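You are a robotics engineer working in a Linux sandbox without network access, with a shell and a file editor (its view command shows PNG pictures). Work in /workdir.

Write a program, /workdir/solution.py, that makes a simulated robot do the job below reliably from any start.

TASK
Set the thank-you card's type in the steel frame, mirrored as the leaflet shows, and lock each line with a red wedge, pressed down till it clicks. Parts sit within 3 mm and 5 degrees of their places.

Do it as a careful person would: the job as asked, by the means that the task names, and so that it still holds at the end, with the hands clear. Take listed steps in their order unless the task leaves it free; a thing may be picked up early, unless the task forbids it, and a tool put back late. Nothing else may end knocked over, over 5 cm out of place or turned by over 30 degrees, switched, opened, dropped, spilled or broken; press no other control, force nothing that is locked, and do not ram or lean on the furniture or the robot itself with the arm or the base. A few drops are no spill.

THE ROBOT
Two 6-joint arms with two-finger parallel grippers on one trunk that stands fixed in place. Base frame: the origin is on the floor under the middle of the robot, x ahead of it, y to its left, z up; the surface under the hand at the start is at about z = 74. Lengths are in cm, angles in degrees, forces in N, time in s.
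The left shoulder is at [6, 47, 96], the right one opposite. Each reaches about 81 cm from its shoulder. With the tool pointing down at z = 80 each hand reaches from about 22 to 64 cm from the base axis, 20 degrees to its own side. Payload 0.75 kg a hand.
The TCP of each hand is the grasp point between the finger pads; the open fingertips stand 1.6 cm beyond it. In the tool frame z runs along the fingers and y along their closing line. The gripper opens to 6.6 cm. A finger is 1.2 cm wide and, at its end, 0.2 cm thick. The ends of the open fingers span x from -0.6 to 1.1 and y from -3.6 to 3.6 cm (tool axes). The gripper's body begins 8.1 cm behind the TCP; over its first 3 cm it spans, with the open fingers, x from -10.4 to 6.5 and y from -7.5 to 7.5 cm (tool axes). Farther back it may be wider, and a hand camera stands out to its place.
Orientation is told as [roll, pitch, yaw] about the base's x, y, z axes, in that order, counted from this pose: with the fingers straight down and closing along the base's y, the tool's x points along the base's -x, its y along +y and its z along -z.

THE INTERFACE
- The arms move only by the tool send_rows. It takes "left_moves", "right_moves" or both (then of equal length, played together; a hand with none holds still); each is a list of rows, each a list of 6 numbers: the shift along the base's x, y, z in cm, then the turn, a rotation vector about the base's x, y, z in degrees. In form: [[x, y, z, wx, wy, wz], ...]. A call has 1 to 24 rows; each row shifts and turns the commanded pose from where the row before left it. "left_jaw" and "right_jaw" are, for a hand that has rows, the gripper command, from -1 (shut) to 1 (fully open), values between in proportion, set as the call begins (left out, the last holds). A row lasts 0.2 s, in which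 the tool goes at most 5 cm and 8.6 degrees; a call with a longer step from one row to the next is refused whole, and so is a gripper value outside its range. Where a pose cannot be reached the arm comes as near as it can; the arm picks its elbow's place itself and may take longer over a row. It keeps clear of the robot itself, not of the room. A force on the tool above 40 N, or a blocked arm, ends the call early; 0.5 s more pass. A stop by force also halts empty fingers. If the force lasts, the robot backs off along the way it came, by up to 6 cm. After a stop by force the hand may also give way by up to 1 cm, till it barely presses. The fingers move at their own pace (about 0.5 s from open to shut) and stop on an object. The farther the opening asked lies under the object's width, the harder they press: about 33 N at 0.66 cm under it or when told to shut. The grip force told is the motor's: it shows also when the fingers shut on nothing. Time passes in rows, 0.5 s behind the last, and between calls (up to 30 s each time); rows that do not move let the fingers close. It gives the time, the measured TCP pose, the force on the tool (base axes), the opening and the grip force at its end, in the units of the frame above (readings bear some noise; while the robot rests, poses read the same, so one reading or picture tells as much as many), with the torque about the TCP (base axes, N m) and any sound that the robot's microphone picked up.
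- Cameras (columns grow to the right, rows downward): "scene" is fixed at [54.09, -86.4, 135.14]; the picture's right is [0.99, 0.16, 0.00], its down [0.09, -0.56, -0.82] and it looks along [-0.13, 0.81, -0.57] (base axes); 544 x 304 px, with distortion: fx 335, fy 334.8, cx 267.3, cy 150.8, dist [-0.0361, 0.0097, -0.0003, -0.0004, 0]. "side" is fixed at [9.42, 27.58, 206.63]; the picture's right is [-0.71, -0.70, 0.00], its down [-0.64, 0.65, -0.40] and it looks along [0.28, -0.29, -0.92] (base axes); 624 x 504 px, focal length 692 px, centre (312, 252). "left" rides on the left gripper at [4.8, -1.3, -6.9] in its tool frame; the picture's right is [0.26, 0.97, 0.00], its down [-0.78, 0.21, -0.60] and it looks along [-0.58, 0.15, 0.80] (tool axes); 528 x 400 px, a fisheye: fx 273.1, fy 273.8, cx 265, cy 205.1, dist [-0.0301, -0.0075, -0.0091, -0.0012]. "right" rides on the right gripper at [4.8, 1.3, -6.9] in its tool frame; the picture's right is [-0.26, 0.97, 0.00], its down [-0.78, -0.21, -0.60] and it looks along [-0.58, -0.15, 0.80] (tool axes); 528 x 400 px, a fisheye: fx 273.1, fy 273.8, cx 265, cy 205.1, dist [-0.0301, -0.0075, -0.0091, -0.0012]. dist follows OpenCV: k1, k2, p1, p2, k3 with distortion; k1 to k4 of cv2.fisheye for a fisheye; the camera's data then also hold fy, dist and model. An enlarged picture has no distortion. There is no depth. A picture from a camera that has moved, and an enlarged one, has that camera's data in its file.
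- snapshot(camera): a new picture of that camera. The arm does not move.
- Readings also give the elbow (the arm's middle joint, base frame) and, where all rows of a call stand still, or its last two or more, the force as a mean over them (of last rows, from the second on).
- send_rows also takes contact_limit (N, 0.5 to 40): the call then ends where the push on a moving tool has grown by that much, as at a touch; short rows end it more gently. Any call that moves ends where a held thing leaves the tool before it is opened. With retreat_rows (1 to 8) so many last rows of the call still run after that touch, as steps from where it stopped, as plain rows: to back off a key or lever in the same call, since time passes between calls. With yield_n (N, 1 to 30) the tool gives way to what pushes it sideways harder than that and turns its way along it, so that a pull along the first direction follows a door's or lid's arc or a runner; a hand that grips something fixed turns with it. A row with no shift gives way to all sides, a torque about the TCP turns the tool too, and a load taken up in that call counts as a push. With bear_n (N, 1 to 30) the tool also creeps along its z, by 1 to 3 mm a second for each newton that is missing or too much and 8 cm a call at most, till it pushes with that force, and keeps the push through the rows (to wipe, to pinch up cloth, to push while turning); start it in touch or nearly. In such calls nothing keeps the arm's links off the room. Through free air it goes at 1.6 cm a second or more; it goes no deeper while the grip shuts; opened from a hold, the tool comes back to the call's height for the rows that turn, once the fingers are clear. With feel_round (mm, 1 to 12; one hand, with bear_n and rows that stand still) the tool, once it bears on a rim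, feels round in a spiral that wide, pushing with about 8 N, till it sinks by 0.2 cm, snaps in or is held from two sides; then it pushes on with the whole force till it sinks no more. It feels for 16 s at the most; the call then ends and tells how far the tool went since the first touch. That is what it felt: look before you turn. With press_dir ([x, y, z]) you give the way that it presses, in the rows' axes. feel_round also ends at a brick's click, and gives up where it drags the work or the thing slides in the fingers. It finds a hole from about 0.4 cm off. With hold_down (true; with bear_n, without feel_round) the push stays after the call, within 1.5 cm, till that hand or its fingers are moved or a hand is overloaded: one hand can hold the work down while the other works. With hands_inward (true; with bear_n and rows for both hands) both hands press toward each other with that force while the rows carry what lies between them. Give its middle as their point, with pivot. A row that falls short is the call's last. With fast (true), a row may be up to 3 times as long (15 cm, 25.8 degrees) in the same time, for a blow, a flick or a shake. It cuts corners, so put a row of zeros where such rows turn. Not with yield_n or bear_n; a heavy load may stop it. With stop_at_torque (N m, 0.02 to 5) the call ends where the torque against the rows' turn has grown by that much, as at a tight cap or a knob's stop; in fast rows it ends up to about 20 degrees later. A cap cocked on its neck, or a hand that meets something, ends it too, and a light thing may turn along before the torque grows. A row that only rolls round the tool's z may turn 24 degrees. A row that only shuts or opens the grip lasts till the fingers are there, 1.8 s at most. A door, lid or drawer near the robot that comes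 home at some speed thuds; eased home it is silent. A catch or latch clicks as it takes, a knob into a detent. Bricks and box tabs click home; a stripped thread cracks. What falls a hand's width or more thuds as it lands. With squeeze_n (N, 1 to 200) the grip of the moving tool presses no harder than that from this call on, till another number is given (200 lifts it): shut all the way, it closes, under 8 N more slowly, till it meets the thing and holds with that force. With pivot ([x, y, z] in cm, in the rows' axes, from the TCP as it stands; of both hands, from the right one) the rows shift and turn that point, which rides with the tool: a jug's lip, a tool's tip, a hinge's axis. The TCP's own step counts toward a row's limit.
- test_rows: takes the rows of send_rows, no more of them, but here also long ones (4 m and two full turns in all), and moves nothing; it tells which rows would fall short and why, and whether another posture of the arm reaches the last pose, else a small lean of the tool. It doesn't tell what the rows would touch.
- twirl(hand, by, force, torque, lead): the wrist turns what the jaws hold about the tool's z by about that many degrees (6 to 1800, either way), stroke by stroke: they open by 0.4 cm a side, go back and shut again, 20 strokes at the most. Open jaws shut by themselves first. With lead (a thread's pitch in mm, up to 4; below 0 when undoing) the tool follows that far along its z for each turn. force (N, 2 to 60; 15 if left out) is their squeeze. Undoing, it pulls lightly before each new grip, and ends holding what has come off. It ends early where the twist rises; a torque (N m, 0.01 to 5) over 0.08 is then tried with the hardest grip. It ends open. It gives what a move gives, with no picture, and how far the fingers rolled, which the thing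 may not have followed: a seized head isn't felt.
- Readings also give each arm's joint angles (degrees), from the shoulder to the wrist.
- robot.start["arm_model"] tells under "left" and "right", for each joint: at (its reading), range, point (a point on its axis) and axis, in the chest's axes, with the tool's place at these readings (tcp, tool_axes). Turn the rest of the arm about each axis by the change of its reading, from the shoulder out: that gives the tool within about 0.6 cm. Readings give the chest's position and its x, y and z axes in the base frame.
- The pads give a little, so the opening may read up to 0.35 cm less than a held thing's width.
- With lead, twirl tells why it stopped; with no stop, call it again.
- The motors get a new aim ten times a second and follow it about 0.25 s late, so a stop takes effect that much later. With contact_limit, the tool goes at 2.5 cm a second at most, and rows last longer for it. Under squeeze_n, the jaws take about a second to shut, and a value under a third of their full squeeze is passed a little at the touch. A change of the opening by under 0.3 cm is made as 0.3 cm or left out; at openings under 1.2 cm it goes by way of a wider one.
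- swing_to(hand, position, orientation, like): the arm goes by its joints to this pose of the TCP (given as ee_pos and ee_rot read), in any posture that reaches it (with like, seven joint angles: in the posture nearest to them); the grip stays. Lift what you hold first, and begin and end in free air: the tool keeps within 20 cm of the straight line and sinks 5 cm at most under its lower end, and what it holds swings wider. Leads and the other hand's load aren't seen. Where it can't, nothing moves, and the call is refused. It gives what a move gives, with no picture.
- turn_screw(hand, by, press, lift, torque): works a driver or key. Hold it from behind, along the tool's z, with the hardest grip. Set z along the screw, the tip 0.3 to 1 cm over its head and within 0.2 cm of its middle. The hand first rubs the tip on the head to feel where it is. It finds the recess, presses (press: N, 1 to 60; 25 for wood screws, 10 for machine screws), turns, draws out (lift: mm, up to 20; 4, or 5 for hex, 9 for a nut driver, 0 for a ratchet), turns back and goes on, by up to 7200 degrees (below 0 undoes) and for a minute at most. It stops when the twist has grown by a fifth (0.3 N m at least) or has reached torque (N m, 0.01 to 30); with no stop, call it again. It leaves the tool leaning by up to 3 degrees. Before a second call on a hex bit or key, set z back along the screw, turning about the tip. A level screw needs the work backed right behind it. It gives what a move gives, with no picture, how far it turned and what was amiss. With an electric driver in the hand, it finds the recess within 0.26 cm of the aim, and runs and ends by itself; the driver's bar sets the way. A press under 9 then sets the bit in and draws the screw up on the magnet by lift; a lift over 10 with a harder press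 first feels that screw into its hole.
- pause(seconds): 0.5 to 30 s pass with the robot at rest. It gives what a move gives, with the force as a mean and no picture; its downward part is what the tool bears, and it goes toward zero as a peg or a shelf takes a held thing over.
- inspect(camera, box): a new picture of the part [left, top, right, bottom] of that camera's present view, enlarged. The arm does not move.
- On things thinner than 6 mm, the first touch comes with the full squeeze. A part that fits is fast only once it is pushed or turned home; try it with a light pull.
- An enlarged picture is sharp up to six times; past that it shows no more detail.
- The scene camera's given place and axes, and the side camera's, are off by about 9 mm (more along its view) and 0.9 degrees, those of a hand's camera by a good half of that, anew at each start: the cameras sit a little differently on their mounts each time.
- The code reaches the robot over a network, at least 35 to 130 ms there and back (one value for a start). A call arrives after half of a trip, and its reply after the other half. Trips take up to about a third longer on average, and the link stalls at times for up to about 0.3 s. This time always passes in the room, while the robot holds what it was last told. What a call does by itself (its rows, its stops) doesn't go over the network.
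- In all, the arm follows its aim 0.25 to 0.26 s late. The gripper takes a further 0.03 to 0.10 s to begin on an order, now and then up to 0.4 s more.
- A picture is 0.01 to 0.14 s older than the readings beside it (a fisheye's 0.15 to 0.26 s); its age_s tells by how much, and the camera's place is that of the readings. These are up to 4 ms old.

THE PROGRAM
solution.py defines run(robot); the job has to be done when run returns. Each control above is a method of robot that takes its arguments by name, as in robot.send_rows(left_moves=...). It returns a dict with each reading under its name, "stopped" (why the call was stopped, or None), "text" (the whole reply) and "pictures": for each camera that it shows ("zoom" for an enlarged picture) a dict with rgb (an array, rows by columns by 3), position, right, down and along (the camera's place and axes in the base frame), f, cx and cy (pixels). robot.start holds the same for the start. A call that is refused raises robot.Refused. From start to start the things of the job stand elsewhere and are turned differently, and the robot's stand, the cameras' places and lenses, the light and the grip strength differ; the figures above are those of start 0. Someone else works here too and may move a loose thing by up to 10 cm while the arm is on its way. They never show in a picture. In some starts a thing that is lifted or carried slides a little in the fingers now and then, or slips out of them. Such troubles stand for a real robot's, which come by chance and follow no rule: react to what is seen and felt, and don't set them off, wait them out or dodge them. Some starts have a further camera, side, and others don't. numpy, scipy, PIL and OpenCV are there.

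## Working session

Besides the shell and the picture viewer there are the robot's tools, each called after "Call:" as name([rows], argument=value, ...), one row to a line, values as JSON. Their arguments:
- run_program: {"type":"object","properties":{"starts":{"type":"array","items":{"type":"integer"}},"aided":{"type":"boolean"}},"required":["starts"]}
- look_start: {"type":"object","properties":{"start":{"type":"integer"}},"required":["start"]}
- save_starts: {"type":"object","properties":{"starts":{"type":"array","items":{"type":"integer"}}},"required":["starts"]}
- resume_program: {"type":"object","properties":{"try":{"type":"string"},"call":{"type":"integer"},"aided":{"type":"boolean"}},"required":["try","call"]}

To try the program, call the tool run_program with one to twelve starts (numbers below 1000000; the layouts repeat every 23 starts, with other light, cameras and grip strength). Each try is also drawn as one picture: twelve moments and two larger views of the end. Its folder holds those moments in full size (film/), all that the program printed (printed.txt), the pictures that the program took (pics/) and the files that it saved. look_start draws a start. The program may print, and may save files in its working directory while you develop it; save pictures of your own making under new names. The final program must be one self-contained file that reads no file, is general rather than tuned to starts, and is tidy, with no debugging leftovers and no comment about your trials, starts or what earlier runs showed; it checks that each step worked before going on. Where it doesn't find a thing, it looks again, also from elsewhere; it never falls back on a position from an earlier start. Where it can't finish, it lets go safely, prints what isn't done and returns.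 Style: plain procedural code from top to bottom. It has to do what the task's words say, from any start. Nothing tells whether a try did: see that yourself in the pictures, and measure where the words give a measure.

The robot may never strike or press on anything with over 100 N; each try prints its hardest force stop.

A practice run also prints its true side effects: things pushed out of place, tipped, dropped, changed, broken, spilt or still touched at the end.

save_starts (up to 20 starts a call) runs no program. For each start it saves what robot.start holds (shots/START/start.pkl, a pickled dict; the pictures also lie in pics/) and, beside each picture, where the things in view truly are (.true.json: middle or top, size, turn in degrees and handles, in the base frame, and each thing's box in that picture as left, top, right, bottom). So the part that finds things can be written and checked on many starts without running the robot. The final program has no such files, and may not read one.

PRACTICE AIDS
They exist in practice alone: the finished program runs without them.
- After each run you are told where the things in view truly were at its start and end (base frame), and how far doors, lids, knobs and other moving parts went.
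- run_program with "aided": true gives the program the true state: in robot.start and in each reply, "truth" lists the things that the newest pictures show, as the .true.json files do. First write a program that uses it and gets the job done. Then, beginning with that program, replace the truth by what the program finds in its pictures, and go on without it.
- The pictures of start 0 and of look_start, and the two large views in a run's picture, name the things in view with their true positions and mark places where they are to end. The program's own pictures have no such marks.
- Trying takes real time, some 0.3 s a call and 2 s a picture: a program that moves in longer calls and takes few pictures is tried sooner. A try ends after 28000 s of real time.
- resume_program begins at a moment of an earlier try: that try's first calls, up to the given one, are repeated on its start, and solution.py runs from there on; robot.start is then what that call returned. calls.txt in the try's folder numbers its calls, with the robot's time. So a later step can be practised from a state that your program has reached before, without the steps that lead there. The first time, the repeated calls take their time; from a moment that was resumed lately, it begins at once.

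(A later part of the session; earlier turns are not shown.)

```bash
cd /workdir && cat src/4_arms.py src/5_looking.py
```

```text
# ------------------------------------------------------------------------------ the arms

SHOULDER = {"left": np.array([6, 47, 96.0]), "right": np.array([6, -47, 96.0])}
UPPER_ARM, UPPER_ARM_BEND, FOREARM, WRIST_TO_TCP = 30.594, 11.31, 30.0, 20.0
JOINT_LOW = np.array([-120, -40, 14, -120, 8, -168])
JOINT_HIGH = np.array([120, 68.5, 150, 120, 120, 168])
# How far each joint trails its command because of friction.
JOINT_TRAIL = np.array([.25, .75, .33, .1, .15, .33])
# How hard each joint pushes back when it is held off its command, in N m per degree.
JOINT_STIFFNESS = np.array([2, 4.4, 4.2, 1, 1.8, .16])
FULL_OPENING = 6.6

link = {}      # the robot and its newest readings
arms = {}      # per hand: its calibration, its camera's mount and colour, what it holds
world = {}     # where the frame is and was, and where the table is bare
loose = {}     # the poses of the parts that are not in the frame
seated = {}    # the poses, in the frame's axes, of the parts that are


class Trouble(Exception):
    """A step did not work."""


def forward(hand, q):
    turned = pose(SHOULDER[hand], (0, 0, q[0]))
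    elbow = apply(turned @ spin(y=q[1] + UPPER_ARM_BEND), (0, 0, UPPER_ARM))
    forearm = pose(elbow) @ spin(z=q[0]) @ spin(y=q[1] + q[2]) @ pose((0, 0, FOREARM), (0, 0, q[3]))
    return forearm @ spin(y=q[4]) @ pose((0, 0, WRIST_TO_TCP), (0, 0, q[5]))


def backward(hand, tool):
    """The joint angles for this pose; out of reach, those of the stretched arm."""
    wrist = apply(tool, (0, 0, -WRIST_TO_TCP)) - SHOULDER[hand]
    span = norm(wrist)
    base, slope = np.degrees([np.arctan2(wrist[1], wrist[0]), np.arccos(wrist[2] / span)])
    upper, fore = (np.degrees(np.arccos(min(1, (a * a + span * span - b * b) / (2 * a * span))))
                   for a, b in ((UPPER_ARM, FOREARM), (FOREARM, UPPER_ARM)))
    shoulder = slope - upper - UPPER_ARM_BEND
    rest = (spin(z=base) @ spin(y=slope + fore)).T @ tool
    return np.array([base, shoulder, slope + fore - shoulder, *np.degrees([
        np.arctan2(rest[1, 2], rest[0, 2]), np.arccos(np.clip(rest[2, 2], -1, 1)), np.arctan2(rest[2, 1], -rest[2, 0])])])


def true_tool(hand, q, errors=None):
    """Where the tool truly is at these readings. errors: six joint offsets, the arm's shift,
    and the fingers' shift and turn on the wrist."""
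    errors = arms[hand]["errors"] if errors is None else errors
    return pose(errors[6:9]) @ forward(hand, q + errors[:6]) @ pose(errors[9:12], errors[12:])


def joints_for(hand, tool):
    """The inverse of true_tool."""
    errors = arms[hand]["errors"]
    return backward(hand, pose(-errors[6:9]) @ tool @ inv(pose(errors[9:12], errors[12:]))) - errors[:6]


def strain(hand, tool):
    """Nothing for an easy pose, more near the joints' limits, infinite beyond them."""
    q = joints_for(hand, tool)
    if (q < JOINT_LOW).any() or (q > JOINT_HIGH).any():
        return np.inf
    return max(0, q[1] - 60) / 6 + max(0, abs(q[5]) - 155) / 10 + max(0, abs(q[3]) - 60) / 30


def read_tool(hand):
    reading = link["reading"]
    tool = pose(reading[hand + "_ee_pos"])
    tool[:3, :3] = Rotation.from_euler("xyz", reading[hand + "_ee_rot"], degrees=True).as_matrix()
    return tool @ spin(y=180)


def joints_now(hand):
    return backward(hand, read_tool(hand))


def tool_now(hand):
    return true_tool(hand, joints_now(hand))


def opening_now(hand):
    return link["reading"][hand + "_gripper_width"]


def send(hand, rows, **options):
    """Plays the rows, and keeps the readings and whether a click was heard."""
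    for first in range(0, len(rows), 24):
        chunk = [[float(value) for value in row] for row in rows[first:first + 24]]
        link["reading"] = link["robot"].send_rows(**{hand + "_moves": chunk}, **options)
        link["clicked"] |= any(sound in str(link["reading"].get("heard")) for sound in ("snap", "click"))
        if link["reading"].get("heard"): say("HEARD", link["reading"]["heard"])  #D
        if link["reading"]["stopped"]:
            arms[hand].update(aim=joints_now(hand), trail=np.zeros(6))
            raise Trouble(f"the {hand} arm was stopped ({link['reading']['stopped']})")


def follow(hand, path, touching=False, rest=0, **options):
    """Goes through these joint angles, leading each joint by what it trails.

    In free air the arm is then taken to be where it reads, so the next move makes up for what
    this one missed. While touching, the aim is kept, and what lies between them is a push."""
    arm = arms[hand]
    rows = []
    for q in path:
        before = forward(hand, arm["aim"] + JOINT_TRAIL * arm["trail"])
        arm.update(trail=np.clip(arm["trail"] + (q - arm["aim"]) / .1, -1, 1), aim=q)
        step = difference(forward(hand, q + JOINT_TRAIL * arm["trail"]), before)
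        count = int(max(norm(step[:3]) / 4.9, norm(step[3:]) / 8.5)) + 1
        rows += [step / count] * count
    send(hand, rows + [np.zeros(6)] * rest, **options)
    if not touching:
        arm["aim"] = joints_now(hand)


def straight(hand, goals, pace=1.5):
    """Joint angles along straight lines through these poses, pace cm apart."""
    path, last = [], true_tool(hand, arms[hand]["aim"])
    for goal in goals:
        step = difference(goal, last)
        count = int(max(norm(step[:3]) / pace, norm(step[3:]) / (4 * pace))) + 1
        path += [joints_for(hand, moved(last, step * (k + 1) / count)) for k in range(count)]
        last = goal
    return path


def glide(hand, *goals, pace=1.5, **options):
    follow(hand, straight(hand, goals, pace), **options)


def settle(hand, goal, within=.2, degrees=.7, tries=4):
    """Corrects the tool's pose in small steps, and tells how far off it stays."""
    for _ in range(tries):
        miss = difference(goal, tool_now(hand))
        if norm(miss[:3]) < within and norm(miss[3:]) < degrees:
            break
        glide(hand, goal, rest=1)
    return norm(difference(goal, tool_now(hand))[:3])


def bearing_on(hand, q, force):
    """The aim with which the fingertips, held at these joint angles, push with this force."""
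    tips = [apply(true_tool(hand, q + nudge), (.15, 0, 1.6)) for nudge in .01 * np.r_[np.zeros((1, 6)), np.eye(6)]]
    return q + np.degrees((np.array(tips[1:]) - tips[0]) @ force) / JOINT_STIFFNESS


def bear(hand, tool, force):
    start, end = arms[hand]["aim"], bearing_on(hand, joints_for(hand, tool), force)
    follow(hand, [start + share * (end - start) for share in (.34, .67, 1)], touching=True)


def relax(hand):
    """Takes the push away without moving."""
    arm = arms[hand]
    step = difference(read_tool(hand), forward(hand, arm["aim"] + JOINT_TRAIL * arm["trail"]))
    send(hand, [step / 2] * 2)
    arm.update(aim=joints_now(hand), trail=np.zeros(6))


def jaw(hand, opening):
    """The option of send_rows that sets this opening."""
    arms[hand]["opening"] = opening
    return {hand + "_jaw": float(np.clip(2 * opening / FULL_OPENING - 1, -1, 1))}


def set_jaw(hand, opening):
    send(hand, [np.zeros(6)] * 3, **jaw(hand, opening))


def hand_points(hand, opening):
    """Spheres that outline the hand, in the tool's axes: middles and radii."""
    fingers = [corner for z in (1.6, .7, -.4, -1.8, -3.4, -5) for side in (-1, 1)
               for corner in finger_corners(opening, side, z)]
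    body = [(x, y, -8.1) for x in (-3, 3) for y in (-7.5, -4, 0, 4, 7.5)]
    body += [(x, y, z) for x, z in ((-7, -8.1), (-10.4, -8.1), (-10.4, -11)) for y in (-3, 0, 3)]
    camera = (5.5, 1.4 if hand == "right" else -1.4, -7.9)
    return np.array([*fingers, *body, camera]), np.r_[np.zeros(len(fingers)), np.full(len(body), .4), 1.9]


def lowest(hand, tool):
    """How high over the table the hand and what it holds are."""
    points, radii = hand_points(hand, FULL_OPENING)
    heights = apply(tool, points)[:, 2] - radii
    if arms[hand]["held"]:
        name, grip = arms[hand]["held"]
        heights = np.r_[heights, apply(tool @ grip, np.reshape(part_corners(name), (-1, 3)))[:, 2]]
    return heights.min() - TABLE


def travel(hand, goal, **options):
    """Goes up, over everything on the table, and down to the goal."""
    other = "left" if hand == "right" else "right"
    if not arms[other]["parked"]:
        park(other)
    arms[hand]["parked"] = False
    cross(hand, goal, **options)


def cross(hand, goal, **options):
    def clear(tool):
        return raised(tool, max(0, 4.8 - lowest(hand, tool)))

    start = true_tool(hand, arms[hand]["aim"])
    path = straight(hand, [clear(start)])
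    first, last = path[-1], joints_for(hand, clear(goal))
    pace = 3 if arms[hand]["held"] else 4
    count = int(max(distance(start, goal) / pace, np.abs(last - first).max() / 7)) + 2
    for share in np.linspace(0, 1, count + 1)[1:]:
        path.append(joints_for(hand, clear(true_tool(hand, first + share * (last - first)))))
    follow(hand, path + [(path[-1] + joints_for(hand, goal)) / 2, joints_for(hand, goal)], **options)


def park(hand):
    cross(hand, pose((36, SHOULDER[hand][1] * .85, TABLE + 20), (0, 180, 0)))
    arms[hand]["parked"] = True


# ------------------------------------------------------------------------------ looking

TABLE_COLOUR = (140, 155, 125)
GAZE = np.array([-.35, 0, .94])
HELD = (.4, .4, .4, 2, 2, 2)
NEAR = (.5, .5, .3, .5, .5, 2)


def prepare(hand, picture, camera):
    rgb = np.float32(picture["rgb"] * arms[hand]["colour"])
    rows, columns = np.indices(rgb.shape[:2])
    hidden = np.hypot(columns - picture["cx"], rows - picture["cy"]) > .93 * picture["f"]
    hidden[:4] = hidden[-4:] = hidden[:, :4] = hidden[:, -4:] = True
    soft = cv2.GaussianBlur(rgb, (0, 0), 1)
    greyness = soft @ np.float32([400, -800, 400]) / (soft.sum(2) + 30)
    mixes = np.dstack([cv2.GaussianBlur(rgb @ MIXES.T, (0, 0), .7), greyness])
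    return dict(picture, rgb=rgb, mixes=mixes, camera=camera, hidden=hidden)


def look(hand):
    """A new view from this hand, once it has come to rest, with the fingers marked as hidden."""
    link["reading"] = link["robot"].pause(seconds=.6)
    view = prepare(hand, link["robot"].snapshot(camera=hand)["pictures"][hand], arms[hand]["mount"])
    view["rim"] = view["hidden"].copy()
    for side in (-1, 1):
        view["hidden"] |= cover(view, [finger_corners(opening_now(hand), side, z) for z in (1.6, -5.5)])
    view.update(hand=hand, joints=joints_now(hand), tool=tool_now(hand))
    view["camera"] = view["tool"] @ arms[hand]["mount"]
    note_view(view)  #D
    return view


def viewpoint(hand, point, away=27, swing=0, twist=0, tilt=10):
    """A tool pose that shows this point of the table, tilted outward as far as it has to be."""
    offset = np.asarray(point) - SHOULDER[hand][:2]
    bearing = np.degrees(np.arctan2(offset[1], offset[0]))
    for more in range(0, 45, 5):
        tool = spin(z=bearing + swing) @ spin(y=180 - tilt - more) @ spin(z=twist)
        tool[:3, 3] = (*point, TABLE) - apply(tool, arms[hand]["mount"][:3, 3] + away * GAZE)
        if strain(hand, tool) < .7 and lowest(hand, tool) > 6:
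            return tool
    return None


def meet_arm(hand):
    """Sets up an arm's record from the start's readings."""
    picture = link["robot"].start["pictures"][hand]
    camera = pose(picture["position"])
    camera[:3, :3] = Rotation.from_matrix(np.array([picture[key] for key in ("right", "down", "along")]).T).as_matrix()
    arms[hand] = {"errors": np.zeros(15), "mount": inv(read_tool(hand)) @ camera, "colour": np.ones(3),
                  "aim": joints_now(hand), "trail": np.zeros(6), "held": None, "parked": False}


def find_mount(hand):
    """Finds the camera's colour cast from the table, and its true place from the fingertips."""
    arm = arms[hand]
    tips = np.concatenate([loft(*(finger_corners(FULL_OPENING, side, z) for z in (1.6, -2.4)), DARK, step=.15)
                           for side in (-1, 1)])
    guesses = [pose(arm["mount"][:3, :3] @ guess[:3, 3])
               for guess in around(np.eye(4), (0, .6, -.6), (0, .6, -.6), (0, 1.3, -1.3))]
    for x, y in ((32, .6), (40, .75), (34, .3)):
        cross(hand, viewpoint(hand, (x, y * SHOULDER[hand][1]), 18), **jaw(hand, FULL_OPENING))
        arm["colour"] = np.ones(3)
        picture = look(hand)
        arm["colour"] = TABLE_COLOUR / np.median(picture["rgb"][20:130, 120:400], (0, 1))
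        where, share = best_fit(prepare(hand, picture, arm["mount"]), tips[tips[:, 2] > -2.3], guesses,
                                (1, 1, 1, .4, .4, .4), .9, reaches=(16, 12, 8, 6, 4, 3, 2, 2))
        say("mount", hand, share, difference(where, np.eye(4)))  #D
        if share > .75:
            arm["mount"] = inv(where) @ arm["mount"]
            return
    raise Trouble(f"the {hand} camera does not show the fingertips")


def solve_errors(sightings):
    """Finds the arms' errors and the frame's pose that agree best with all sightings of it."""
    usual = np.tile([2, 1, 1, 4, 2, 4, .4, .4, .6, .15, .15, .15, .4, .4, .1], 2)

    def misses(figures):
        errors = dict(zip(arms, figures[3:].reshape(2, 15)))
        result = [figures[3:] / usual]
        for view, frame_from_tool in sightings:
            seen = true_tool(view["hand"], view["joints"], errors[view["hand"]]) @ frame_from_tool
            result.append(difference(seen, on_table(*figures[:3])) / (.12, .12, .15, .4, .4, .25))
        return np.concatenate(result)

    start = np.r_[world["frame"][:2, 3], heading(world["frame"]), *(arm["errors"] for arm in arms.values())]
    figures = least_squares(misses, start, loss="soft_l1", max_nfev=25).x
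    world["frame"] = on_table(*figures[:3])
    for arm, errors in zip(arms.values(), figures[3:].reshape(2, 15)):
        arm["errors"] = errors
    link["misses"] = misses(figures)[30:].reshape(-1, 6) * (.12, .12, .15, .4, .4, .25)  #D


def refresh(view):
    view["tool"] = true_tool(view["hand"], view["joints"])
    view["camera"] = view["tool"] @ arms[view["hand"]]["mount"]


def calibrate():
    """Finds the frame, and looks at it from many postures to learn where the tools truly are."""
    for point in itertools.product((52, 38, 64), (-8, -28, 8)):
        tool = viewpoint("right", point, 33)
        if tool is not None:
            travel("right", tool)
            world["frame"], share = find_frame(look("right"))
            say("frame", share, world["frame"][:3, 3], heading(world["frame"]))  #D
            if share > .6:
                break
    else:
        raise Trouble("the frame was not found")
    sightings = []
    postures = ((27, 0, 0, 10), (21, 25, 0, 25), (21, -25, -50, 15), (22, 0, 60, 20), (24, 0, 120, 25), (22, 0, -110, 25))
    for hand, inward in (("right", 1), ("left", -1)):
        for away, swing, twist, tilt in postures:
            tool = viewpoint(hand, world["frame"][:2, 3], away, inward * swing, inward * twist, tilt)
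            if tool is None:
                continue
            travel(hand, tool)
            view = look(hand)
            guesses = around(world["frame"], (0, .7, -.7), (0, .7, -.7))
            where, share = max(find_frame(view), best_fit(view, FRAME_SHAPE, guesses, (2, 2, 2, 3, 3, 4)),
                               key=lambda result: result[1])
            where, share = fit(view, FRAME_SHAPE, where, (2, 2, 2, 4, 4, 4), reaches=(4, 3, 2, 2))
            note_fit(view, "frame", where, share)  #D
            if share > .65 and abs(heading(inv(where) @ world["frame"])) < 30:
                sightings.append((view, inv(view["tool"]) @ where))
                solve_errors(sightings)
        if sum(view["hand"] == hand for view, _ in sightings) < 2:
            raise Trouble(f"the {hand} camera shows the frame too poorly")
    say("calibrated", len(sightings), world["frame"][:3, 3], heading(world["frame"]), "\n", link["misses"], "\n", arms["left"]["errors"], "\n", arms["right"]["errors"])  #D
    for view, _ in sightings:
        refresh(view)
        scan(view)


def in_frame(where):
    x, y, _ = apply(inv(world["frame"]), where[:3, 3])
    return abs(x) < FRAME_LENGTH / 2 and abs(y) < FRAME_DEPTH / 2


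def scan(view):
    """Notes the loose parts and the bare table that this view shows."""
    colours = colour_maps(view)
    world["bare"] |= from_above(view, colours, 0, 55)[..., 2] > .5
    world["seen"] |= ~np.isnan(from_above(view, colours, FACE_HEIGHT, 42)[..., 0])
    held = [arm["held"][0] for arm in arms.values() if arm["held"]]
    found = find_blocks(view, colours)
    for score, where in find_wedges(view, colours):
        free = [name for name in WEDGES if name not in seated and name not in held]
        gaps = {name: distance(loose[name], where) if name in loose else 12 for name in free}
        if gaps and not in_frame(where):
            name = min(gaps, key=gaps.get)
            loose[name] = where
    for _, name, where in sorted(found, key=lambda entry: entry[0]):
        if name not in held and name not in seated and not in_frame(where):
            for other in [other for other in loose if distance(loose[other], where) < 1.5]:
                del loose[other]
            loose[name] = where


def search(names, near=None):
    """Looks over the table, from near a given place outward, until these parts are found."""
    near = world["frame"] if near is None else near
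    points = list(itertools.product((32, 44, 55, 66), range(-50, 41, 11)))
    world["seen"][:] = False

    def hand_for(point):
        return "left" if point[1] > 0 else "right"

    def promise(point):
        unseen = 1 - world["seen"][norm(GRID - point, axis=2) < 9].mean()
        return unseen - norm(point - near[:2, 3]) / 45 - .3 * arms[hand_for(point)]["parked"]

    while points and any(name not in loose for name in names):
        point = max(points, key=promise)
        points.remove(point)
        tool = viewpoint(hand_for(point), point, 26)
        if tool is not None:
            travel(hand_for(point), tool, **jaw(hand_for(point), FULL_OPENING))
            scan(look(hand_for(point)))
    missing = [name for name in names if name not in loose]
    if missing:
        raise Trouble("not found: " + ", ".join(missing))


def body(name, where):
    return apply(where, np.reshape(part_corners(name), (-1, 3)))


def measure_held(view):
    """Finds how the part sits in the fingers, and marks it as hiding what is behind it."""
    arm = arms[view["hand"]]
    name, grip = arm["held"]
    slid = [view["tool"] @ guess for start in (centred(name, grip), grip)
            for guess in around(start, (0, .4, -.4), (0,), (0, .5, -.4), (0,), (0, 15, -15))]
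    where, share = best_fit(view, SHAPES[name], slid, HELD, .8, hidden=view["rim"], reaches=(10, 8, 6, 4, 3, 2, 2))
    note_fit(view, name, where, share, view["rim"])  #D
    say("held", name, share, difference(inv(view["tool"]) @ where, grip))  #D
    if share < .45:
        raise Trouble(f"{name} is not seen in the fingers")
    arm["held"] = name, inv(view["tool"]) @ where
    view["hidden"] |= cover(view, body(name, where))
    return where


def fit_frame(view, guesses, doubt):
    """The frame's pose by its own edges and by the type in it, and the share of them that fits."""
    hidden = view["hidden"].copy()
    for name, where in seated.items():
        hidden |= cover(view, body(name, guesses[0] @ where), 5)
    shape = np.concatenate([FRAME_SHAPE[outline(view, FRAME_SHAPE, guesses[0], hidden)[0]],
                            *(placed(GLYPHS[name], where) for name, where in seated.items() if name in GLYPHS)])
    where, share = best_fit(view, shape, guesses, doubt, .75, reaches=(10, 8, 6, 4, 3, 2, 2))
    note_fit(view, "frame", where, share, shape=shape)  #D
    say("frame", share, difference(where, world["frame"]))  #D
    return where, share


def measure_frame(view):
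    """Finds the frame anew, near where it was or else anywhere in the view."""
    where, share = fit_frame(view, around(world["frame"], (0, .5, -.5), (0, .5, -.5)), NEAR)
    if share < .55:
        where, share = max((where, share), fit_frame(view, spot_frame(view), (2, 2, .4, .5, .5, 8)), key=lambda result: result[1])
    if share < .45:
        raise Trouble("the frame is not where it was")
    world["frame"] = on_table(*where[:2, 3], heading(where))
    return where
```

```bash
cd /workdir && cat src/6_planning.py src/7_skills.py
```

```text
# ------------------------------------------------------------------------------ planning

HOVER = 3.5
SETTING_TILT = 25
DRAG_BEARING = -150


def height_of(name):
    return WEDGE_HEIGHT if name in WEDGES else FACE_HEIGHT


def grip_pose(height, yaw=0, tilt=0, roll=0, back=0):
    """The tool's pose, in a thing's axes, with the fingertips at this height. With no yaw they
    close along the thing's y; a positive tilt lifts the camera; back grips nearer to the hand."""
    return (spin(z=yaw) @ pose((back * np.sign(tilt), 0, height), (0, tilt, 0)) @ spin(x=roll)
            @ spin(y=180) @ pose((-.15, 0, -1.6)))


def grip_height(name):
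    return 1.85 if name in WEDGES else 1.1


def setting_grip(name):
    return grip_pose(grip_height(name), 0, SETTING_TILT)


def place_of(name):
    """Where the part belongs, in the frame's axes."""
    y, line = next((y, line) for y, line in LINES.items() if name in line)
    before = sum(WIDTH[other] for other in line[:line.index(name)])
    return pose((SLOT_LENGTH / 2 - before - WIDTH[name] / 2, y, FLOOR))


def obstacles(but=None):
    """Boxes, as the pose of their middle and their half sizes."""
    frame = world["frame"]
    boxes = [(raised(frame, FRAME_HEIGHT / 2), (FRAME_LENGTH / 2, FRAME_DEPTH / 2, FRAME_HEIGHT / 2)),
             (frame @ pose((0, FRAME_DEPTH / 2 + 1.5, FRAME_HEIGHT / 2)), (4.5, 1.6, FRAME_HEIGHT / 2))]
    for name, where in {**loose, **{name: frame @ where for name, where in seated.items()}}.items():
        if name != but:
            half = height_of(name) / 2
            boxes.append((where @ pose((0, 0, half)), (WIDTH[name] / 2, PART_LENGTH / 2, half)))
    return boxes


def gap_to(boxes, points):
    """Each point's distance from the nearest box; inside one it is negative."""
    beyond = np.array([np.abs(apply(inv(where), points)) - half for where, half in boxes])
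    return (norm(np.maximum(beyond, 0), axis=2) + np.minimum(beyond.max(2), 0)).min(0)


def crowding(hand, tool, opening, boxes):
    """Nothing where the hand has room, more where it is close to things, infinite where it has none."""
    points, radii = hand_points(hand, opening)
    points = apply(tool, points)
    gap = (np.minimum(gap_to(boxes, points), points[:, 2] - TABLE + .2) - radii).min()
    return np.inf if gap < .05 else 4 * max(0, .6 - gap)


def grips(name, where):
    """All ways to take a loose part, as (cost, hand, grip, opening), the easiest first."""
    boxes, result = obstacles(name), []
    for hand, quarter, tilt, (askew, roll), back in itertools.product(
            arms, range(4), (0, 15, -15, 25, -25, -32, -38, -44, -49),
            ((0, 0), (15, 0), (-15, 0), (0, 12), (0, -12), (15, 12), (-15, -12), (15, -12), (-15, 12), (28, 0), (-28, 0)),
            (0, .6)):
        if (back or roll or abs(askew) > 20) and tilt > -30:
            continue
        grip = grip_pose(grip_height(name), 90 * quarter + askew, tilt, roll, back)
        cost = abs(tilt) / 30 + abs(askew) / 9 + abs(roll) / 7 + back * 1.5 + strain(hand, where @ grip)
        if cost < np.inf and strain(hand, raised(where @ grip, HOVER)) < np.inf:
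            opening = (WIDTH[name] if quarter % 2 else PART_LENGTH) + 1.5 + abs(askew) / 25 + abs(roll) / 30
            cost += crowding(hand, where @ grip, opening, boxes)
            if cost < np.inf:
                result.append((cost, hand, grip, opening))
    return sorted(result, key=lambda entry: entry[0])


def facings(name, where):
    return [where, where @ spin(z=180)] if name in SYMMETRIC else [where]


def setting_cost(name, where, boxes):
    """How hard it is for the right hand to take the part as it has to for setting it."""
    tool = where @ setting_grip(name)
    cost = max(strain("right", tool), strain("right", raised(tool, HOVER)))
    return cost if cost == np.inf else cost + crowding("right", tool, PART_LENGTH + 1.4, boxes)


def dock_pose():
    """The nearest place to draw the frame to, at which the right hand reaches all of it with ease."""
    way = apply(spin(z=DRAG_BEARING), (1, 0, 0))
    for length in range(25):
        dock = pose(length * way) @ world["frame"]
        if all(joints_for("right", dock @ place_of(name) @ setting_grip(name))[1] < 52 for name in WEDGES):
            break
    return dock


def lane(margin):
    """The boxes that the frame sweeps between its home and its dock, with room for the hand."""
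    step = difference(world["dock"], world["home"])
    return [(moved(world["home"], step * share) @ pose((0, 1.5, 0)),
             (FRAME_LENGTH / 2 + margin, FRAME_DEPTH / 2 + 1.5 + margin, 5)) for share in np.linspace(0, 1, 6)]


def free_spots(name):
    """Points of bare table that are clear of the other parts and of the frame's lane."""
    points = np.array([(x, y, TABLE + 1) for x in np.arange(27, 52, 2.) for y in np.arange(-46, 33, 2.)])
    bare = world["bare"] | (norm(GRID - loose[name][:2, 3], axis=2) < 5)
    share = cv2.blur(np.float32(bare), (37, 37))[tuple(np.int32((points[:, :2] - GRID[0, 0]) / CELL).T)]
    return points[(share > .93) & (gap_to(obstacles(name), points) > 4.2) & (gap_to(lane(0), points) > 4.6), :2]


def plan_move(name):
    """A grip and a new place that bring the part to where it can be taken for setting, or else
    to where the hands have more choice: (hand, grip, opening, place)."""
    where, boxes, spots = loose[name], obstacles(name), free_spots(name)
    ready, handy = [], []
    for spot in spots:
        for yaw in (0, 15, -15, 30):
            place = on_table(*spot, heading(world["frame"]) + yaw)
            cost = setting_cost(name, place, boxes) + abs(yaw) / 40 + distance(place, world["dock"]) / 30
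            ready += [(cost, facing) for facing in facings(name, place) if cost < 2.5]
    for spot in spots:
        cost = 4 + abs(norm(spot - SHOULDER["left"][:2]) - 45) / 10 if spot[1] > 0 else 4 + abs(norm(spot - SHOULDER["right"][:2]) - 45) / 10
        handy += [(cost + abs(spot[1]) / 20, on_table(*spot, heading(where) + yaw)) for yaw in (0, 45, -45, 90, -90)]
    places = sorted(ready + handy, key=lambda entry: entry[0])
    best = np.inf, None
    for grip_cost, hand, grip, opening in grips(name, where)[:14]:
        for place_cost, place in places:
            cost = grip_cost + place_cost
            if cost >= best[0]:
                break
            cost += max(strain(hand, place @ grip), strain(hand, raised(place @ grip, HOVER)))
            if cost < best[0]:
                cost += crowding(hand, place @ grip, opening, boxes)
                best = min(best, (cost, (hand, grip, opening, place)), key=lambda entry: entry[0])
    if best[1] is None:
        raise Trouble(f"no hand can take {name}")
    say("plan", name, best[0], best[1][0], "grip", heading(best[1][1] @ spin(y=180)), 180 - lean(best[1][1]), "to", best[1][3][:2, 3], heading(best[1][3]))  #D
    return best[1]


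# ------------------------------------------------------------------------------ handling parts


def take(hand, name, where, grip, opening):
    """Picks a loose part up, after finding it anew from right above."""
    travel(hand, raised(where @ grip, HOVER), **jaw(hand, opening))
    for _ in range(2):
        view = look(hand)
        guesses = around(where, (0, .7, -.7), (0, .7, -.7), (0,), (0,), (0,), (0, 20, -20))
        seen, share = best_fit(view, SHAPES[name], guesses, (1, 1, .4, .3, .3, 10), reaches=(12, 9, 6, 4, 3, 2, 2))
        note_fit(view, name, seen, share)  #D
        say("take", name, share, difference(seen, where))  #D
        if share < .7:
            del loose[name]
            scan(view)
            search([name], where)
            raise Trouble(f"{name} was not where it had been")
        loose[name] = on_table(*seen[:2, 3], heading(seen))
        shift, where = distance(seen, where), pose(seen[:3, 3], (0, 0, heading(seen)))
        if strain(hand, where @ grip) == np.inf:
            raise Trouble(f"{name} needs another grip")
        if shift < 1:
            break
        glide(hand, raised(where @ grip, HOVER))
    goal = where @ grip
    glide(hand, raised(goal, 1.8), raised(goal, 1.6), pace=1, rest=1)
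    settle(hand, raised(goal, 1.6), .3, 2, 2)
    glide(hand, raised(goal, .1), pace=.6, rest=1)
    miss = settle(hand, goal, .2, 2, 2)
    say("at grip", difference(tool_now(hand), goal))  #D
    if miss > .5:
        raise Trouble(f"the fingers did not get down beside {name}")
    grip = inv(tool_now(hand)) @ where
    set_jaw(hand, 0)
    say("shut", opening_now(hand), opening)  #D
    if not 1.7 < opening_now(hand) < opening - .6:
        raise Trouble(f"the fingers missed {name}")
    arms[hand]["held"] = name, grip
    del loose[name]


def centred(name, grip):
    """The part's pose in the tool's axes once the fingers have turned and slid it between them."""
    axis = np.argmax(np.abs(grip[1, :3]))
    across = grip[:3, axis] * np.sign(grip[1, axis])
    turn = np.degrees(np.cross(across, (0, 1, 0)))
    middle = apply(grip, (0, 0, grip_height(name)))
    return pose(middle * (1, 0, 1), turn) @ pose(-middle) @ grip


def tool_for(hand, where):
    """The tool's pose that puts the held part there."""
    return where @ inv(arms[hand]["held"][1])


def release(hand, opening):
    relax(hand)
    set_jaw(hand, opening)
    arms[hand]["held"] = None
    glide(hand, raised(tool_now(hand), HOVER + .5), pace=1)


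def put_down(hand, place, opening):
    """Stands the held part on the table."""
    name = arms[hand]["held"][0]
    travel(hand, tool_for(hand, raised(place, HOVER)))
    view = look(hand)
    measure_held(view)
    scan(view)
    goal = tool_for(hand, place)
    glide(hand, raised(goal, .9), rest=1)
    glide(hand, raised(goal, -.45), pace=.4, touching=True)
    say("put", difference(tool_now(hand), goal))  #D
    where = tool_now(hand) @ arms[hand]["held"][1]
    loose[name] = on_table(*where[:2, 3], heading(where))
    release(hand, opening)


def move_part(name):
    hand, grip, opening, place = plan_move(name)
    take(hand, name, loose[name], grip, opening)
    put_down(hand, place, opening)


def fetch(name):
    """Gets the part into the right hand, held as it has to be for setting it."""
    for _ in range(4):
        search([name])
        costs = [(setting_cost(name, where, obstacles(name)), where) for where in facings(name, loose[name])]
        cost, where = min(costs, key=lambda entry: entry[0])
        if cost < 2.5:
            take("right", name, where, setting_grip(name), PART_LENGTH + 1.4)
            return
        move_part(name)
    raise Trouble(f"{name} could not be brought within reach")


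def insert(name):
    """Sets the held part in its slot. It goes in rolled a little, so that its near edge dips into
    the slot and the slot's wall guides it, and it is slid up to the part before it."""
    hand = "right"
    place = place_of(name)
    link["clicked"] = False
    for attempt in range(4):
        above = world["frame"] @ place @ pose((2, 0, 3.4))
        (glide if attempt else travel)(hand, tool_for(hand, above))
        view = look(hand)
        measure_held(view)
        frame = measure_frame(view)

        def tool(along, across, up, roll=0):
            return tool_for(hand, frame @ place @ pose((along, across, up), (roll, 0, 0)))

        def close_up(*rest):
            along = .35
            for _ in range(2):
                glide(hand, tool(along, *rest), pace=.25, touching=True)
                short = -(inv(frame @ place) @ tool_now(hand) @ arms[hand]["held"][1])[0, 3]
                report("slid", frame, name)  #D
                if short < .06:
                    break
                along += min(short + .1, .4)

        ready = tool(-.8, .3, 1.45, 5)
        glide(hand, tool(-.8, .3, 3.2), raised(ready, .5), ready, pace=.8, rest=1)
        settle(hand, ready, .15, .5, 5)
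        report("ready", frame, name)  #D
        x = -.8
        if name in WEDGES:
            close_up(.3, 1.35, 5)
            x = 0
        glide(hand, tool(x, .3, .7 - .3 * (name in WEDGES), 5), pace=.25, touching=True)
        report("down", frame, name)  #D
        glide(hand, tool(x, -.3, .6 - .3 * (name in WEDGES), 5), pace=.15, touching=True)
        report("wall", frame, name)  #D
        glide(hand, tool(x, -.2, .2, 2), tool(x, 0, -.25), pace=.2, touching=True)
        report("floor", frame, name)  #D
        if name not in WEDGES:
            close_up(0, -.15)
        relax(hand)
        view = look(hand)
        held = measure_held(view)
        off = inv(measure_frame(view) @ place) @ held
        say("IN", name, difference(off, np.eye(4)), link["clicked"])  #D
        if off[2, 3] < (.7 if name in WEDGES else .35) and abs(off[1, 3]) < .25 and lean(off) < 6:
            seated[name] = place
            if name in WEDGES:
                goal = tool_now(hand)
                for force in range(12, 41, 4):
                    bear(hand, goal, (0, 0, -force))
                    say("press", force, difference(tool_now(hand), goal), link["reading"]["right_contact_force"], link["clicked"])  #D
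                    if link["clicked"]:
                        break
            release(hand, PART_LENGTH + 1.3)
            return
        glide(hand, raised(tool_now(hand), 3.2), pace=.5)
    raise Trouble(f"{name} does not go into its slot")


# ------------------------------------------------------------------------------ moving the frame


def look_at_frame():
    travel("right", viewpoint("right", world["frame"][:2, 3], 24), **jaw("right", FULL_OPENING))
    view = look("right")
    measure_frame(view)
    scan(view)


def shove(goal, contact):
    """With the hand on the frame at this pose in its axes, slides the frame to the goal."""
    way = goal[:3, 3] - world["frame"][:3, 3]
    path = straight("right", [goal @ contact], .7)
    follow("right", [bearing_on("right", q, min(k + 1, 3) * 3.5 * way / norm(way)) for k, q in enumerate(path)], touching=True)
    say("shove", difference(tool_now("right"), goal @ contact), link["reading"]["right_contact_force"])  #D
    short = (goal @ contact - tool_now("right"))[:3, 3] @ way / norm(way)
    world["frame"] = pose(-short * way / norm(way)) @ goal
    relax("right")


def draw_frame_near():
    """Pinches the frame's near rail, where the line of its way crosses, and draws it to its dock."""
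    way, y = apply(inv(world["frame"]), world["dock"][:3, 3]), RAIL / 2 - FRAME_DEPTH / 2
    contact = pose((np.clip(way[0] / way[1] * y, -5, 5), y, 0)) @ grip_pose(FLOOR + .35, 0, 15)
    travel("right", raised(world["frame"] @ contact, 3), **jaw("right", 3.6))
    goal = measure_frame(look("right")) @ contact
    glide("right", raised(goal, .2), pace=.8, rest=1)
    settle("right", goal, .2, 2, 3)
    set_jaw("right", 0)
    say("rail", opening_now("right"))  #D
    if 1 < opening_now("right") < 2.2:
        shove(world["dock"], contact)
    set_jaw("right", 3.6)
    look_at_frame()


def push_frame(axis, length):
    """Pushes the frame along one of its axes, with the open fingertips against the middle of a side."""
    way = np.sign(length) * np.eye(3)[axis]
    half = (FRAME_LENGTH, FRAME_DEPTH)[axis] / 2
    contact = pose(-(half + .55) * way) @ grip_pose(.65, np.degrees(np.arctan2(way[1], way[0])) + 180, 15)
    if axis == 1:
        contact = pose(-(half + .55) * way) @ grip_pose(.65, np.degrees(np.arctan2(way[1], way[0])), -20)
    before = world["frame"] @ pose(-way) @ contact
    travel("right", raised(before, 3.5), **jaw("right", FULL_OPENING))
    glide("right", raised(before, .2), pace=.8, rest=1)
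    settle("right", before, .25, 2, 3)
    glide("right", world["frame"] @ contact, pace=.5, touching=True)
    shove(world["frame"] @ pose(abs(length) * way), contact)
    glide("right", moved(tool_now("right"), np.r_[-world["frame"][:3, :3] @ way, 0, 0, 0]))
    look_at_frame()


def push_frame_home():
    for axis in (0, 1, 0, 1):
        length = apply(inv(world["frame"]), world["home"][:3, 3])[axis]
        if (-length, length)[axis] > 1.2:
            push_frame(axis, length)
    say("home", difference(world["frame"], world["home"]))  #D
```

```bash
cd /workdir && cat src/8_run.py dev/debug_tail.py dev/build.py dev/sum.py dev/lg.sh dev/lib.py; ls runs
```

```text
# ------------------------------------------------------------------------------ the job


def recover():
    """Brings the hands back to a safe, empty state."""
    for hand, arm in arms.items():
        if arm["parked"]:
            continue
        relax(hand)
        if arm["held"]:
            name, grip = arm["held"]
            where = tool_now(hand) @ grip
            if opening_now(hand) < 1.5:
                arm["held"] = None
                say("LOST", name, where[:3, 3])  #D
                set_jaw(hand, FULL_OPENING)
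                search([name], where)
            else:
                loose[name] = where
                spots = free_spots(name)
                del loose[name]
                places = [on_table(*spot, heading(where)) for spot in spots]
                put_down(hand, min(places, key=lambda place: strain(hand, place @ inv(grip)) + distance(place, where) / 20), 5.5)
        else:
            set_jaw(hand, max(opening_now(hand), 5))
            glide(hand, raised(tool_now(hand), 3))


def persist(step, *arguments):
    for attempt in range(4):
        try:
            return step(*arguments)
        except Trouble as trouble:
            say("TROUBLE", step.__name__, arguments, trouble)  #D
            if attempt == 3:
                raise
            recover()


def set_part(name):
    fetch(name)
    insert(name)


def run(robot):
    link.update(robot=robot, reading=robot.start, clicked=False)
    world.update(bare=np.zeros(GRID.shape[:2], bool), seen=np.zeros(GRID.shape[:2], bool))
    for hand in SHOULDER:
        meet_arm(hand)
    for hand in ("left", "right"):
        find_mount(hand)
    calibrate()
    search(list(WIDTH))
    check_truth()  #D
    world.update(home=world["frame"], dock=dock_pose())
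    say("dock", world["dock"][:2, 3])  #D
    work()


def work():
    while not world.get("docked"):
        checkpoint()  #D
        blocking = [name for name in loose if gap_to(lane(0), body(name, loose[name])).min() < 2]
        if blocking:
            persist(move_part, blocking[0])
        else:
            draw_frame_near()
            say("docked", difference(world["frame"], world["dock"]))  #D
            world["docked"] = True
    for name in [name for line in LINES.values() for name in line[:-1]] + list(WEDGES):
        checkpoint()  #D
        if name not in seated:
            persist(set_part, name)
    checkpoint()  #D
    push_frame_home()
    for hand in arms:
        park(hand)


import pickle, time, traceback
np.set_printoptions(precision=2, suppress=True, linewidth=200)
DBG = {"views": [], "calls": [], "t0": time.time(), "truth": {}, "lines": []}
def say(*a):
    line = "%4.0f #%d v%d " % (link["reading"]["time"], DBG.get("offset", 0) + len(DBG["calls"]), len(DBG["views"]) - 1) + " ".join("%.2f" % x if isinstance(x, (float, np.floating)) else str(x) for x in a)
    DBG["lines"].append(line)
def note_view(view):
    view["index"] = len(DBG["views"])
    d = {k: view[k] for k in ("f", "fy", "cx", "cy", "dist", "camera", "tool", "joints", "hand")}
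    d.update(png=cv2.imencode(".png", DBG["pic"])[1], colour=arms[view["hand"]]["colour"], mount=arms[view["hand"]]["mount"], opening=opening_now(view["hand"]), held=arms[view["hand"]]["held"], fits=[], truth=DBG.get("seen"), call=len(DBG["calls"]),
             loose=dict(loose), seated=dict(seated), frame=world.get("frame"))
    DBG["views"].append(d)
def note_fit(view, name, where, share, hidden=None, shape=None):
    if shape is not None: DBG["views"][view["index"]]["shape"] = np.float32(shape)
    DBG["views"][view["index"]]["fits"].append((name, where, share, np.packbits(view["hidden"] if hidden is None else hidden)))
def report(tag, frame, name):
    say("  ", tag, difference(inv(frame) @ tool_now("right") @ arms["right"]["held"][1], place_of(name)), link["reading"]["right_contact_force"])
def check_truth():
    for n, p in loose.items():
        t = DBG["truth"].get(n.lower())
        say("  part", n, p[:3, 3], heading(p), "" if t is None else (p[:2, 3] - t["centre"][:2], t["yaw"]))
class Spy:
    def __init__(self, robot): self.robot = robot; self.start = robot.start; self.Refused = robot.Refused
    def __getattr__(self, name):
        def call(**kw):
            r = getattr(self.robot, name)(**kw)
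            if name == "snapshot":
                DBG["pic"] = r["pictures"][kw["camera"]]["rgb"]; DBG["seen"] = r.get("truth")
                try:
                    for t in (r.get("truth") or []): DBG["truth"][t["name"].replace("letter ", "").replace(" block", "")] = t
                except Exception: pass
            DBG["calls"].append((name, kw, {k: v for k, v in r.items() if k not in ("pictures", "truth", "arm_model")}, {h: (a["aim"], a["trail"]) for h, a in arms.items()}))
            return r
        return call
_run = run
def run(robot):
    try: _run(Spy(robot))
    except Exception: DBG["lines"].append(traceback.format_exc()); print(traceback.format_exc()[-600:])
    finally:
        open("log.txt", "w").write("\n".join(DBG["lines"]) + "\n")
        pickle.dump({k: DBG[k] for k in ("views", "calls")}, open("log.pkl", "wb"))
        print("calls", len(DBG["calls"]), "views", len(DBG["views"]), "real %.0f" % (time.time() - DBG["t0"]), "sim", link["reading"]["time"], "troubles", sum("TROUBLE" in l for l in DBG["lines"]))
def checkpoint():
    import zlib
    n = DBG.get("offset", 0) + len(DBG["calls"])
    if n != DBG.get("last_cp"):
        DBG["last_cp"] = n
        open("state_%d.z" % n, "wb").write(zlib.compress(pickle.dumps((arms, world, loose, seated, {k: v for k, v in link["reading"].items() if k not in ("pictures", "arm_model")}))))
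        say("checkpoint", n)
import glob,sys,base64,os
s=''.join(open(f).read() for f in sorted(glob.glob('/workdir/src/[0-9]*.py')))
if 'final' in sys.argv: s=''.join(l for l in s.splitlines(True) if not l.rstrip().endswith('#D'))
else:
    s+=open('/workdir/dev/debug_tail.py').read()
    for extra in sys.argv[1:]:
        if extra.endswith('.z'):
            n=int(os.path.basename(extra)[6:-2])
            s+='''
def _run(robot):
    import zlib, base64
    a, w, l, s, r = pickle.loads(zlib.decompress(base64.b64decode(%r)))
    arms.update(a); world.update(w); loose.update(l); seated.update(s); DBG["offset"] = %d
    link.update(robot=robot, reading=r, clicked=False)
    work()
'''%(base64.b64encode(open(extra,'rb').read()).decode(),n)
        else: s+='\n'+open(extra).read()
compile(s,'solution','exec');open('/workdir/solution.py','w').write(s);print(len(s.splitlines()),'lines')
import sys,glob,re,numpy as np
np.set_printoptions(precision=2,suppress=True,linewidth=200)
def vec(l):
    m=re.search(r'\[([^\]]*)\]',l);return np.array(m.group(1).replace(',',' ').split(),float)
for r in sorted(f for a in sys.argv[1:] for f in glob.glob('/workdir/runs/%s*'%a)):
    try: lines=open(r+'/log.txt').read().splitlines()
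    except Exception: print(r,'no log');continue
    print('==',r.split('/')[-1]);sh={};forces=[];last=0;plans=0
    for l in lines:
        w=l.split()
        if len(w)<4: continue
        if 'Trouble' in l or 'Error' in l: print('   ',l[:150]);continue
        if not w[1].startswith('#'): continue
        k=w[3];show=False
        if k in('take','held','frame'):
            s=float(re.search(r' (-?\d\.\d\d) \[',l).group(1));sh.setdefault(k,[]).append(s);v=vec(l)
            if len(v)==6: show=s<(.5 if k=='frame' else .62) or abs(v[:3]).max()>(.9 if k!='held' else .35) or abs(v[3:]).max()>5
        elif k=='IN': v=vec(l);show=abs(v[:3]).max()>.3
        elif k=='press': last=w[4]
        elif k=='HEARD':
            if 'snap' in l: forces.append(last);last=0
            else: show=True
        elif k=='plan': plans+=1;show=float(re.search(r' (\d+\.\d\d) ',l).group(1))>4
        elif k in('at','put'): show=abs(vec(l)[:3]).max()>.35
        elif k in ('ready','down','wall','floor','slid','checkpoint','part','shut','calibrated','dock','shove','rail','mount'): pass
        else: show=True
        if show: print('  ',l[:150])
    print('   min shares',{k:min(v) for k,v in sh.items()},'snap after',forces,'moves',plans)
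#!/bin/bash
grep -v "^ *File\|^    [a-z~]\|^$\|^During\|^Traceback" /workdir/runs/$1*/log.txt | cut -c1-160
import glob,pickle,sys,time,json
sys.path.insert(0,'/workdir/dev')
from mont import mont
for _f in sorted(glob.glob('/workdir/src/[0-9]*.py')): exec(compile(open(_f).read(),_f,'exec'))
np.set_printoptions(precision=2,suppress=True,linewidth=200)
def draw(view,items,z=2,crop=None):
    im=cv2.resize(np.uint8(np.clip(view['rgb'],0,255))[...,::-1],None,fx=z,fy=z,interpolation=cv2.INTER_CUBIC)
    for it in items:
        shape,where=it[:2];hidden=it[2] if len(it)>2 else view['hidden']
        rows,P,uv,n,g=outline(view,shape,where,hidden)
        if len(rows):
            off,st=nearest_edges(view,uv,n,shape[rows,12].astype(int),2)
            for u,o,s in zip(uv,off,st): cv2.circle(im,tuple(np.round(((u+.5)*z-.5)*8).astype(int)),8,(0,255,255) if abs(o)<1.1 and s>5 else (255,0,255),-1,cv2.LINE_AA,3)
    return im if crop is None else im[int(crop[1]*z):int(crop[3]*z),int(crop[0]*z):int(crop[2]*z)]
def load(run):
    run=glob.glob('/workdir/runs/%s*'%run)[0]
    return pickle.load(open(run+'/log.pkl','rb'))
def getview(d):
    hand=d['hand'];arms.setdefault(hand,{})['colour']=d['colour']
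    pic=dict(d,rgb=cv2.imdecode(d['png'],1))
    v=prepare(hand,pic,d['camera']);v['rim']=v['hidden'].copy()
    for side in (-1,1):
        c=dict(v,camera=d['mount']);v['hidden']|=cover(c,[finger_corners(d['opening'],side,z) for z in (1.6,-5.5)])
    return v
def overlay(d,z=3,pad=25,only=None):
    v=getview(d);items=[];pts=[]
    for name,where,share,hid in d['fits']:
        if only and name not in only: continue
        sh=d.get('shape',FRAME_SHAPE) if name=='frame' else SHAPES[name]
        items.append((sh,where,np.unpackbits(hid).reshape(v['hidden'].shape)>0));pts.append(pixels(v,apply(where,sh[:,:3])))
    crop=None
    if pts:
        p=np.concatenate(pts);crop=np.r_[np.maximum(p.min(0)-pad,0),p.max(0)+pad]
    return draw(v,items,z,crop)
002_start1
003_start0
005_start0
006_start0
007_start0
007_start9
008_start0
008_start5
009_start0
010_start0
010_start9
011_start0
012_start0
013_start0
014_start0
015_start0
016_start1
016_start14
016_start15
016_start8
017_start13
017_start17
017_start2
017_start21
017_start3
017_start4
```

```bash
cd /workdir && python3 dev/sum.py 017 | cut -c1-170; ls runs/017_start2 | head -40
```

```text
== 017_start13
    304 #176 v45 docked [-0.17  0.3   0.    0.    0.    0.85]
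    304 #176 v45 plan T 4.49 right grip 165.00 38.00 to [35.  4.] -91.29
    319 #185 v47 held T 0.86 [-0.34  0.15  0.25  9.28  0.3  12.19]
    562 #336 v65 IN N [-0.18  0.    0.34  0.27  1.36  0.59] False
    797 #487 v82 take U 0.90 [-0.15 -0.93  0.01  0.01  0.   -0.93]
   1006 #621 v98 home [-0.72 -0.89  0.    0.    0.   -0.97]
   min shares {'frame': 0.61, 'take': 0.8, 'held': 0.64} snap after ['16', '16'] moves 9
== 017_start17
    181 #97 v25 take O 0.06 [ 0.89 -0.04 -0.    0.    0.   -0.08]
    186 #100 v26 TROUBLE move_part ('O',) O was not where it had been
    308 #166 v34 docked [-0.31 -0.17  0.    0.    0.   -0.42]
    368 #204 v39 put [ 0.13 -0.15  0.46 -0.79  0.09 -0.26]
    430 #241 v44 held A 0.47 [-0.16  0.09  0.1  -0.46  0.6   0.67]
    433 #243 v44 put [ 0.35 -0.03  1.31  0.48 -0.13 -0.51]
    501 #286 v49 put [ 0.03 -0.12  0.44 -0.57 -0.12 -0.44]
    543 #313 v52 held N 0.63 [-0.13  0.01  0.36 -0.01  0.09 -0.22]
    566 #326 v54 held K 0.54 [-0.02 -0.   -0.08 -0.46  1.08  0.01]
    642 #370 v59 put [ 0.08 -0.13  0.45 -0.3  -0.2   0.37]
    684 #396 v62 IN flower [-0.04  0.16  0.42  0.86  0.04  0.13] False
    704 #411 v64 IN flower [-0.03  0.08  0.37  0.56  0.58  0.57] False
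    722 #425 v66 IN flower [-0.03  0.1   0.45  0.51  0.64  0.61] False
    743 #442 v68 IN flower [-0.06  0.08  0.39  0.48  0.58  0.28] False
    746 #443 v68 TROUBLE set_part ('flower',) flower does not go into its slot
    753 #449 v69 put [ 0.09  0.08  0.37  0.86 -0.34  0.25]
    783 #471 v72 held flower 0.59 [-0.03  0.01  0.11  0.55  0.13 -0.11]
    852 #522 v78 IN O [-0.11  0.01  0.32  0.39  1.35  0.1 ] False
    882 #539 v80 put [ 0.27 -0.23  0.38 -0.5  -0.27 -0.22]
    922 #565 v83 IN U [ 0.03  0.06  0.4   0.6   1.4  -0.47] False
    940 #578 v85 IN U [ 0.03  0.01  0.41  0.13  1.13 -0.02] False
    962 #596 v87 IN U [ 0.02  0.07  0.43  0.4   1.14 -0.03] False
    980 #609 v89 IN U [ 0.01 -0.01  0.39  0.26  0.58 -0.37] False
    982 #610 v89 TROUBLE set_part ('U',) U does not go into its slot
    990 #616 v90 put [ 0.38  0.27  0.27  0.78 -0.67 -0.62]
   1021 #639 v93 IN U [ 0.06 -0.    0.6   0.32  0.85 -0.17] False
   1040 #654 v95 IN U [ 0.03  0.05  0.55  0.    1.61 -0.88] False
   1058 #667 v97 IN U [ 0.04 -0.01  0.63  0.47  1.09 -0.56] False
   1076 #681 v99 IN U [ 0.05  0.06  0.62  0.55  1.11 -0.4 ] False
   1079 #682 v99 TROUBLE set_part ('U',) U does not go into its slot
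   1194 #758 v109 held wedge 1 0.76 [ -0.53   0.03  -0.3    0.44 -14.23   0.15]
   1194 #758 v109 IN wedge 1 [  0.67  -0.13   0.09  -0.82 -14.45  -0.14] False
   1212 #771 v111 held wedge 1 0.83 [ 0.55 -0.02  0.47 -0.25 15.85  0.41]
   1212 #771 v111 IN wedge 1 [-0.56 -0.12  0.16 -0.56 15.99 -0.57] False
   1266 #806 v115 put [ 0.45 -0.32  0.51 -1.02 -0.31  0.52]
   1308 #830 v118 held wedge 2 0.71 [ -0.47   0.    -0.34   0.22 -13.46  -0.13]
   1308 #830 v118 IN wedge 2 [  0.54  -0.01   0.05   0.32 -13.2    0.26] False
   1313 #834 v119 held wedge 2 0.68 [ 0.51 -0.01  0.46 -0.68 14.65 -0.08]
   1327 #844 v120 held wedge 2 0.73 [ -0.47   0.03  -0.51   0.76 -13.94  -0.13]
   1327 #844 v120 IN wedge 2 [  0.48  -0.01   0.2   -0.29 -13.46  -0.07] False
   1332 #848 v121 held wedge 2 0.72 [ 0.6  -0.01  0.41  0.09 15.96  0.62]
        raise Trouble(f"the {hand} arm was stopped ({link['reading']['stopped']})")
    <run_path>.Trouble: the right arm was stopped (stopped in row 19 (right hand): the force on the tool passed its limit at 40 N (the readings are from a
   min shares {'frame': 0.56, 'take': 0.06, 'held': 0.47} snap after ['16', '12'] moves 12
== 017_start2
    305 #172 v41 docked [-0.19  0.    0.    0.    0.    0.24]
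    863 #515 v84 put [-0.03 -0.15  2.02  0.79 -0.08 -0.23]
    883 #523 v85 take wedge 2 0.29 [ 0.8   0.77 -0.09 -0.   -0.01 -0.5 ]
    883 #523 v85 TROUBLE set_part ('wedge 2',) wedge 2 was not where it had been
    979 #582 v91 home [-1.39 -0.87  0.    0.    0.   -1.32]
   min shares {'frame': 0.61, 'take': 0.29, 'held': 0.64} snap after ['12', '24'] moves 8
== 017_start21
    266 #153 v35 docked [ 0.22 -0.04  0.    0.    0.   -0.05]
    483 #298 v54 IN K [ 0.05 -0.04  0.49  0.35 -0.16 -0.04] False
    531 #331 v58 held flower 0.60 [ 0.07  0.19  0.03  0.29  0.82 -0.02]
    534 #333 v58 put [ 0.17 -0.23  0.45 -0.96 -0.4  -0.15]
    804 #503 v78 plan wedge 2 6.01 left grip -84.52 50.08 to [37.  0.] 89.33
    826 #514 v80 held wedge 2 0.75 [ -0.16   0.35   0.11 -10.84   0.54   0.58]
    911 #569 v85 home [-0.54 -0.53  0.    0.    0.   -2.  ]
   min shares {'frame': 0.62, 'take': 0.77, 'held': 0.6} snap after ['16', '24'] moves 8
== 017_start3
    260 #150 v31 docked [ 0.13 -0.09  0.    0.    0.   -0.77]
    910 #569 v82 home [-0.8  -1.18  0.    0.    0.   -3.36]
   min shares {'frame': 0.58, 'take': 0.8, 'held': 0.66} snap after ['12', '12'] moves 10
== 017_start4
    233 #132 v28 docked [-0.28 -0.25  0.    0.    0.    0.58]
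    559 #347 v55 take Y 0.04 [ 0.88  0.74  0.   -0.    0.    0.49]
    559 #347 v55 TROUBLE set_part ('Y',) Y was not where it had been
    570 #358 v56 at grip [ 0.04  0.18  0.83  0.48 -0.09  0.18]
    570 #358 v56 TROUBLE set_part ('Y',) the fingers did not get down beside Y
    737 #469 v70 IN heart [0.06 0.01 0.4  0.53 0.16 0.61] False
    754 #483 v72 IN heart [-0.08  0.01  0.45  0.15  1.11  0.47] False
    770 #496 v74 IN heart [ 0.06 -0.04  0.39  0.44  0.34  0.34] False
    786 #509 v76 IN heart [ 0.09 -0.05  0.38  0.    0.67 -0.34] False
    788 #510 v76 TROUBLE set_part ('heart',) heart does not go into its slot
    822 #537 v80 held heart 0.93 [-0.14 -0.    0.36  0.09 -0.   -0.1 ]
    985 #637 v91 home [-1.3  -0.35  0.    0.    0.   -0.38]
   min shares {'frame': 0.61, 'take': 0.04, 'held': 0.66} snap after ['16', '12'] moves 9
calls.txt
film
film.png
log.pkl
log.txt
pics
printed.txt
solution.py
state_109.z
state_124.z
state_143.z
state_161.z
state_172.z
state_193.z
state_235.z
state_257.z
state_295.z
state_322.z
state_363.z
state_383.z
state_405.z
state_443.z
state_468.z
state_497.z
state_553.z
```

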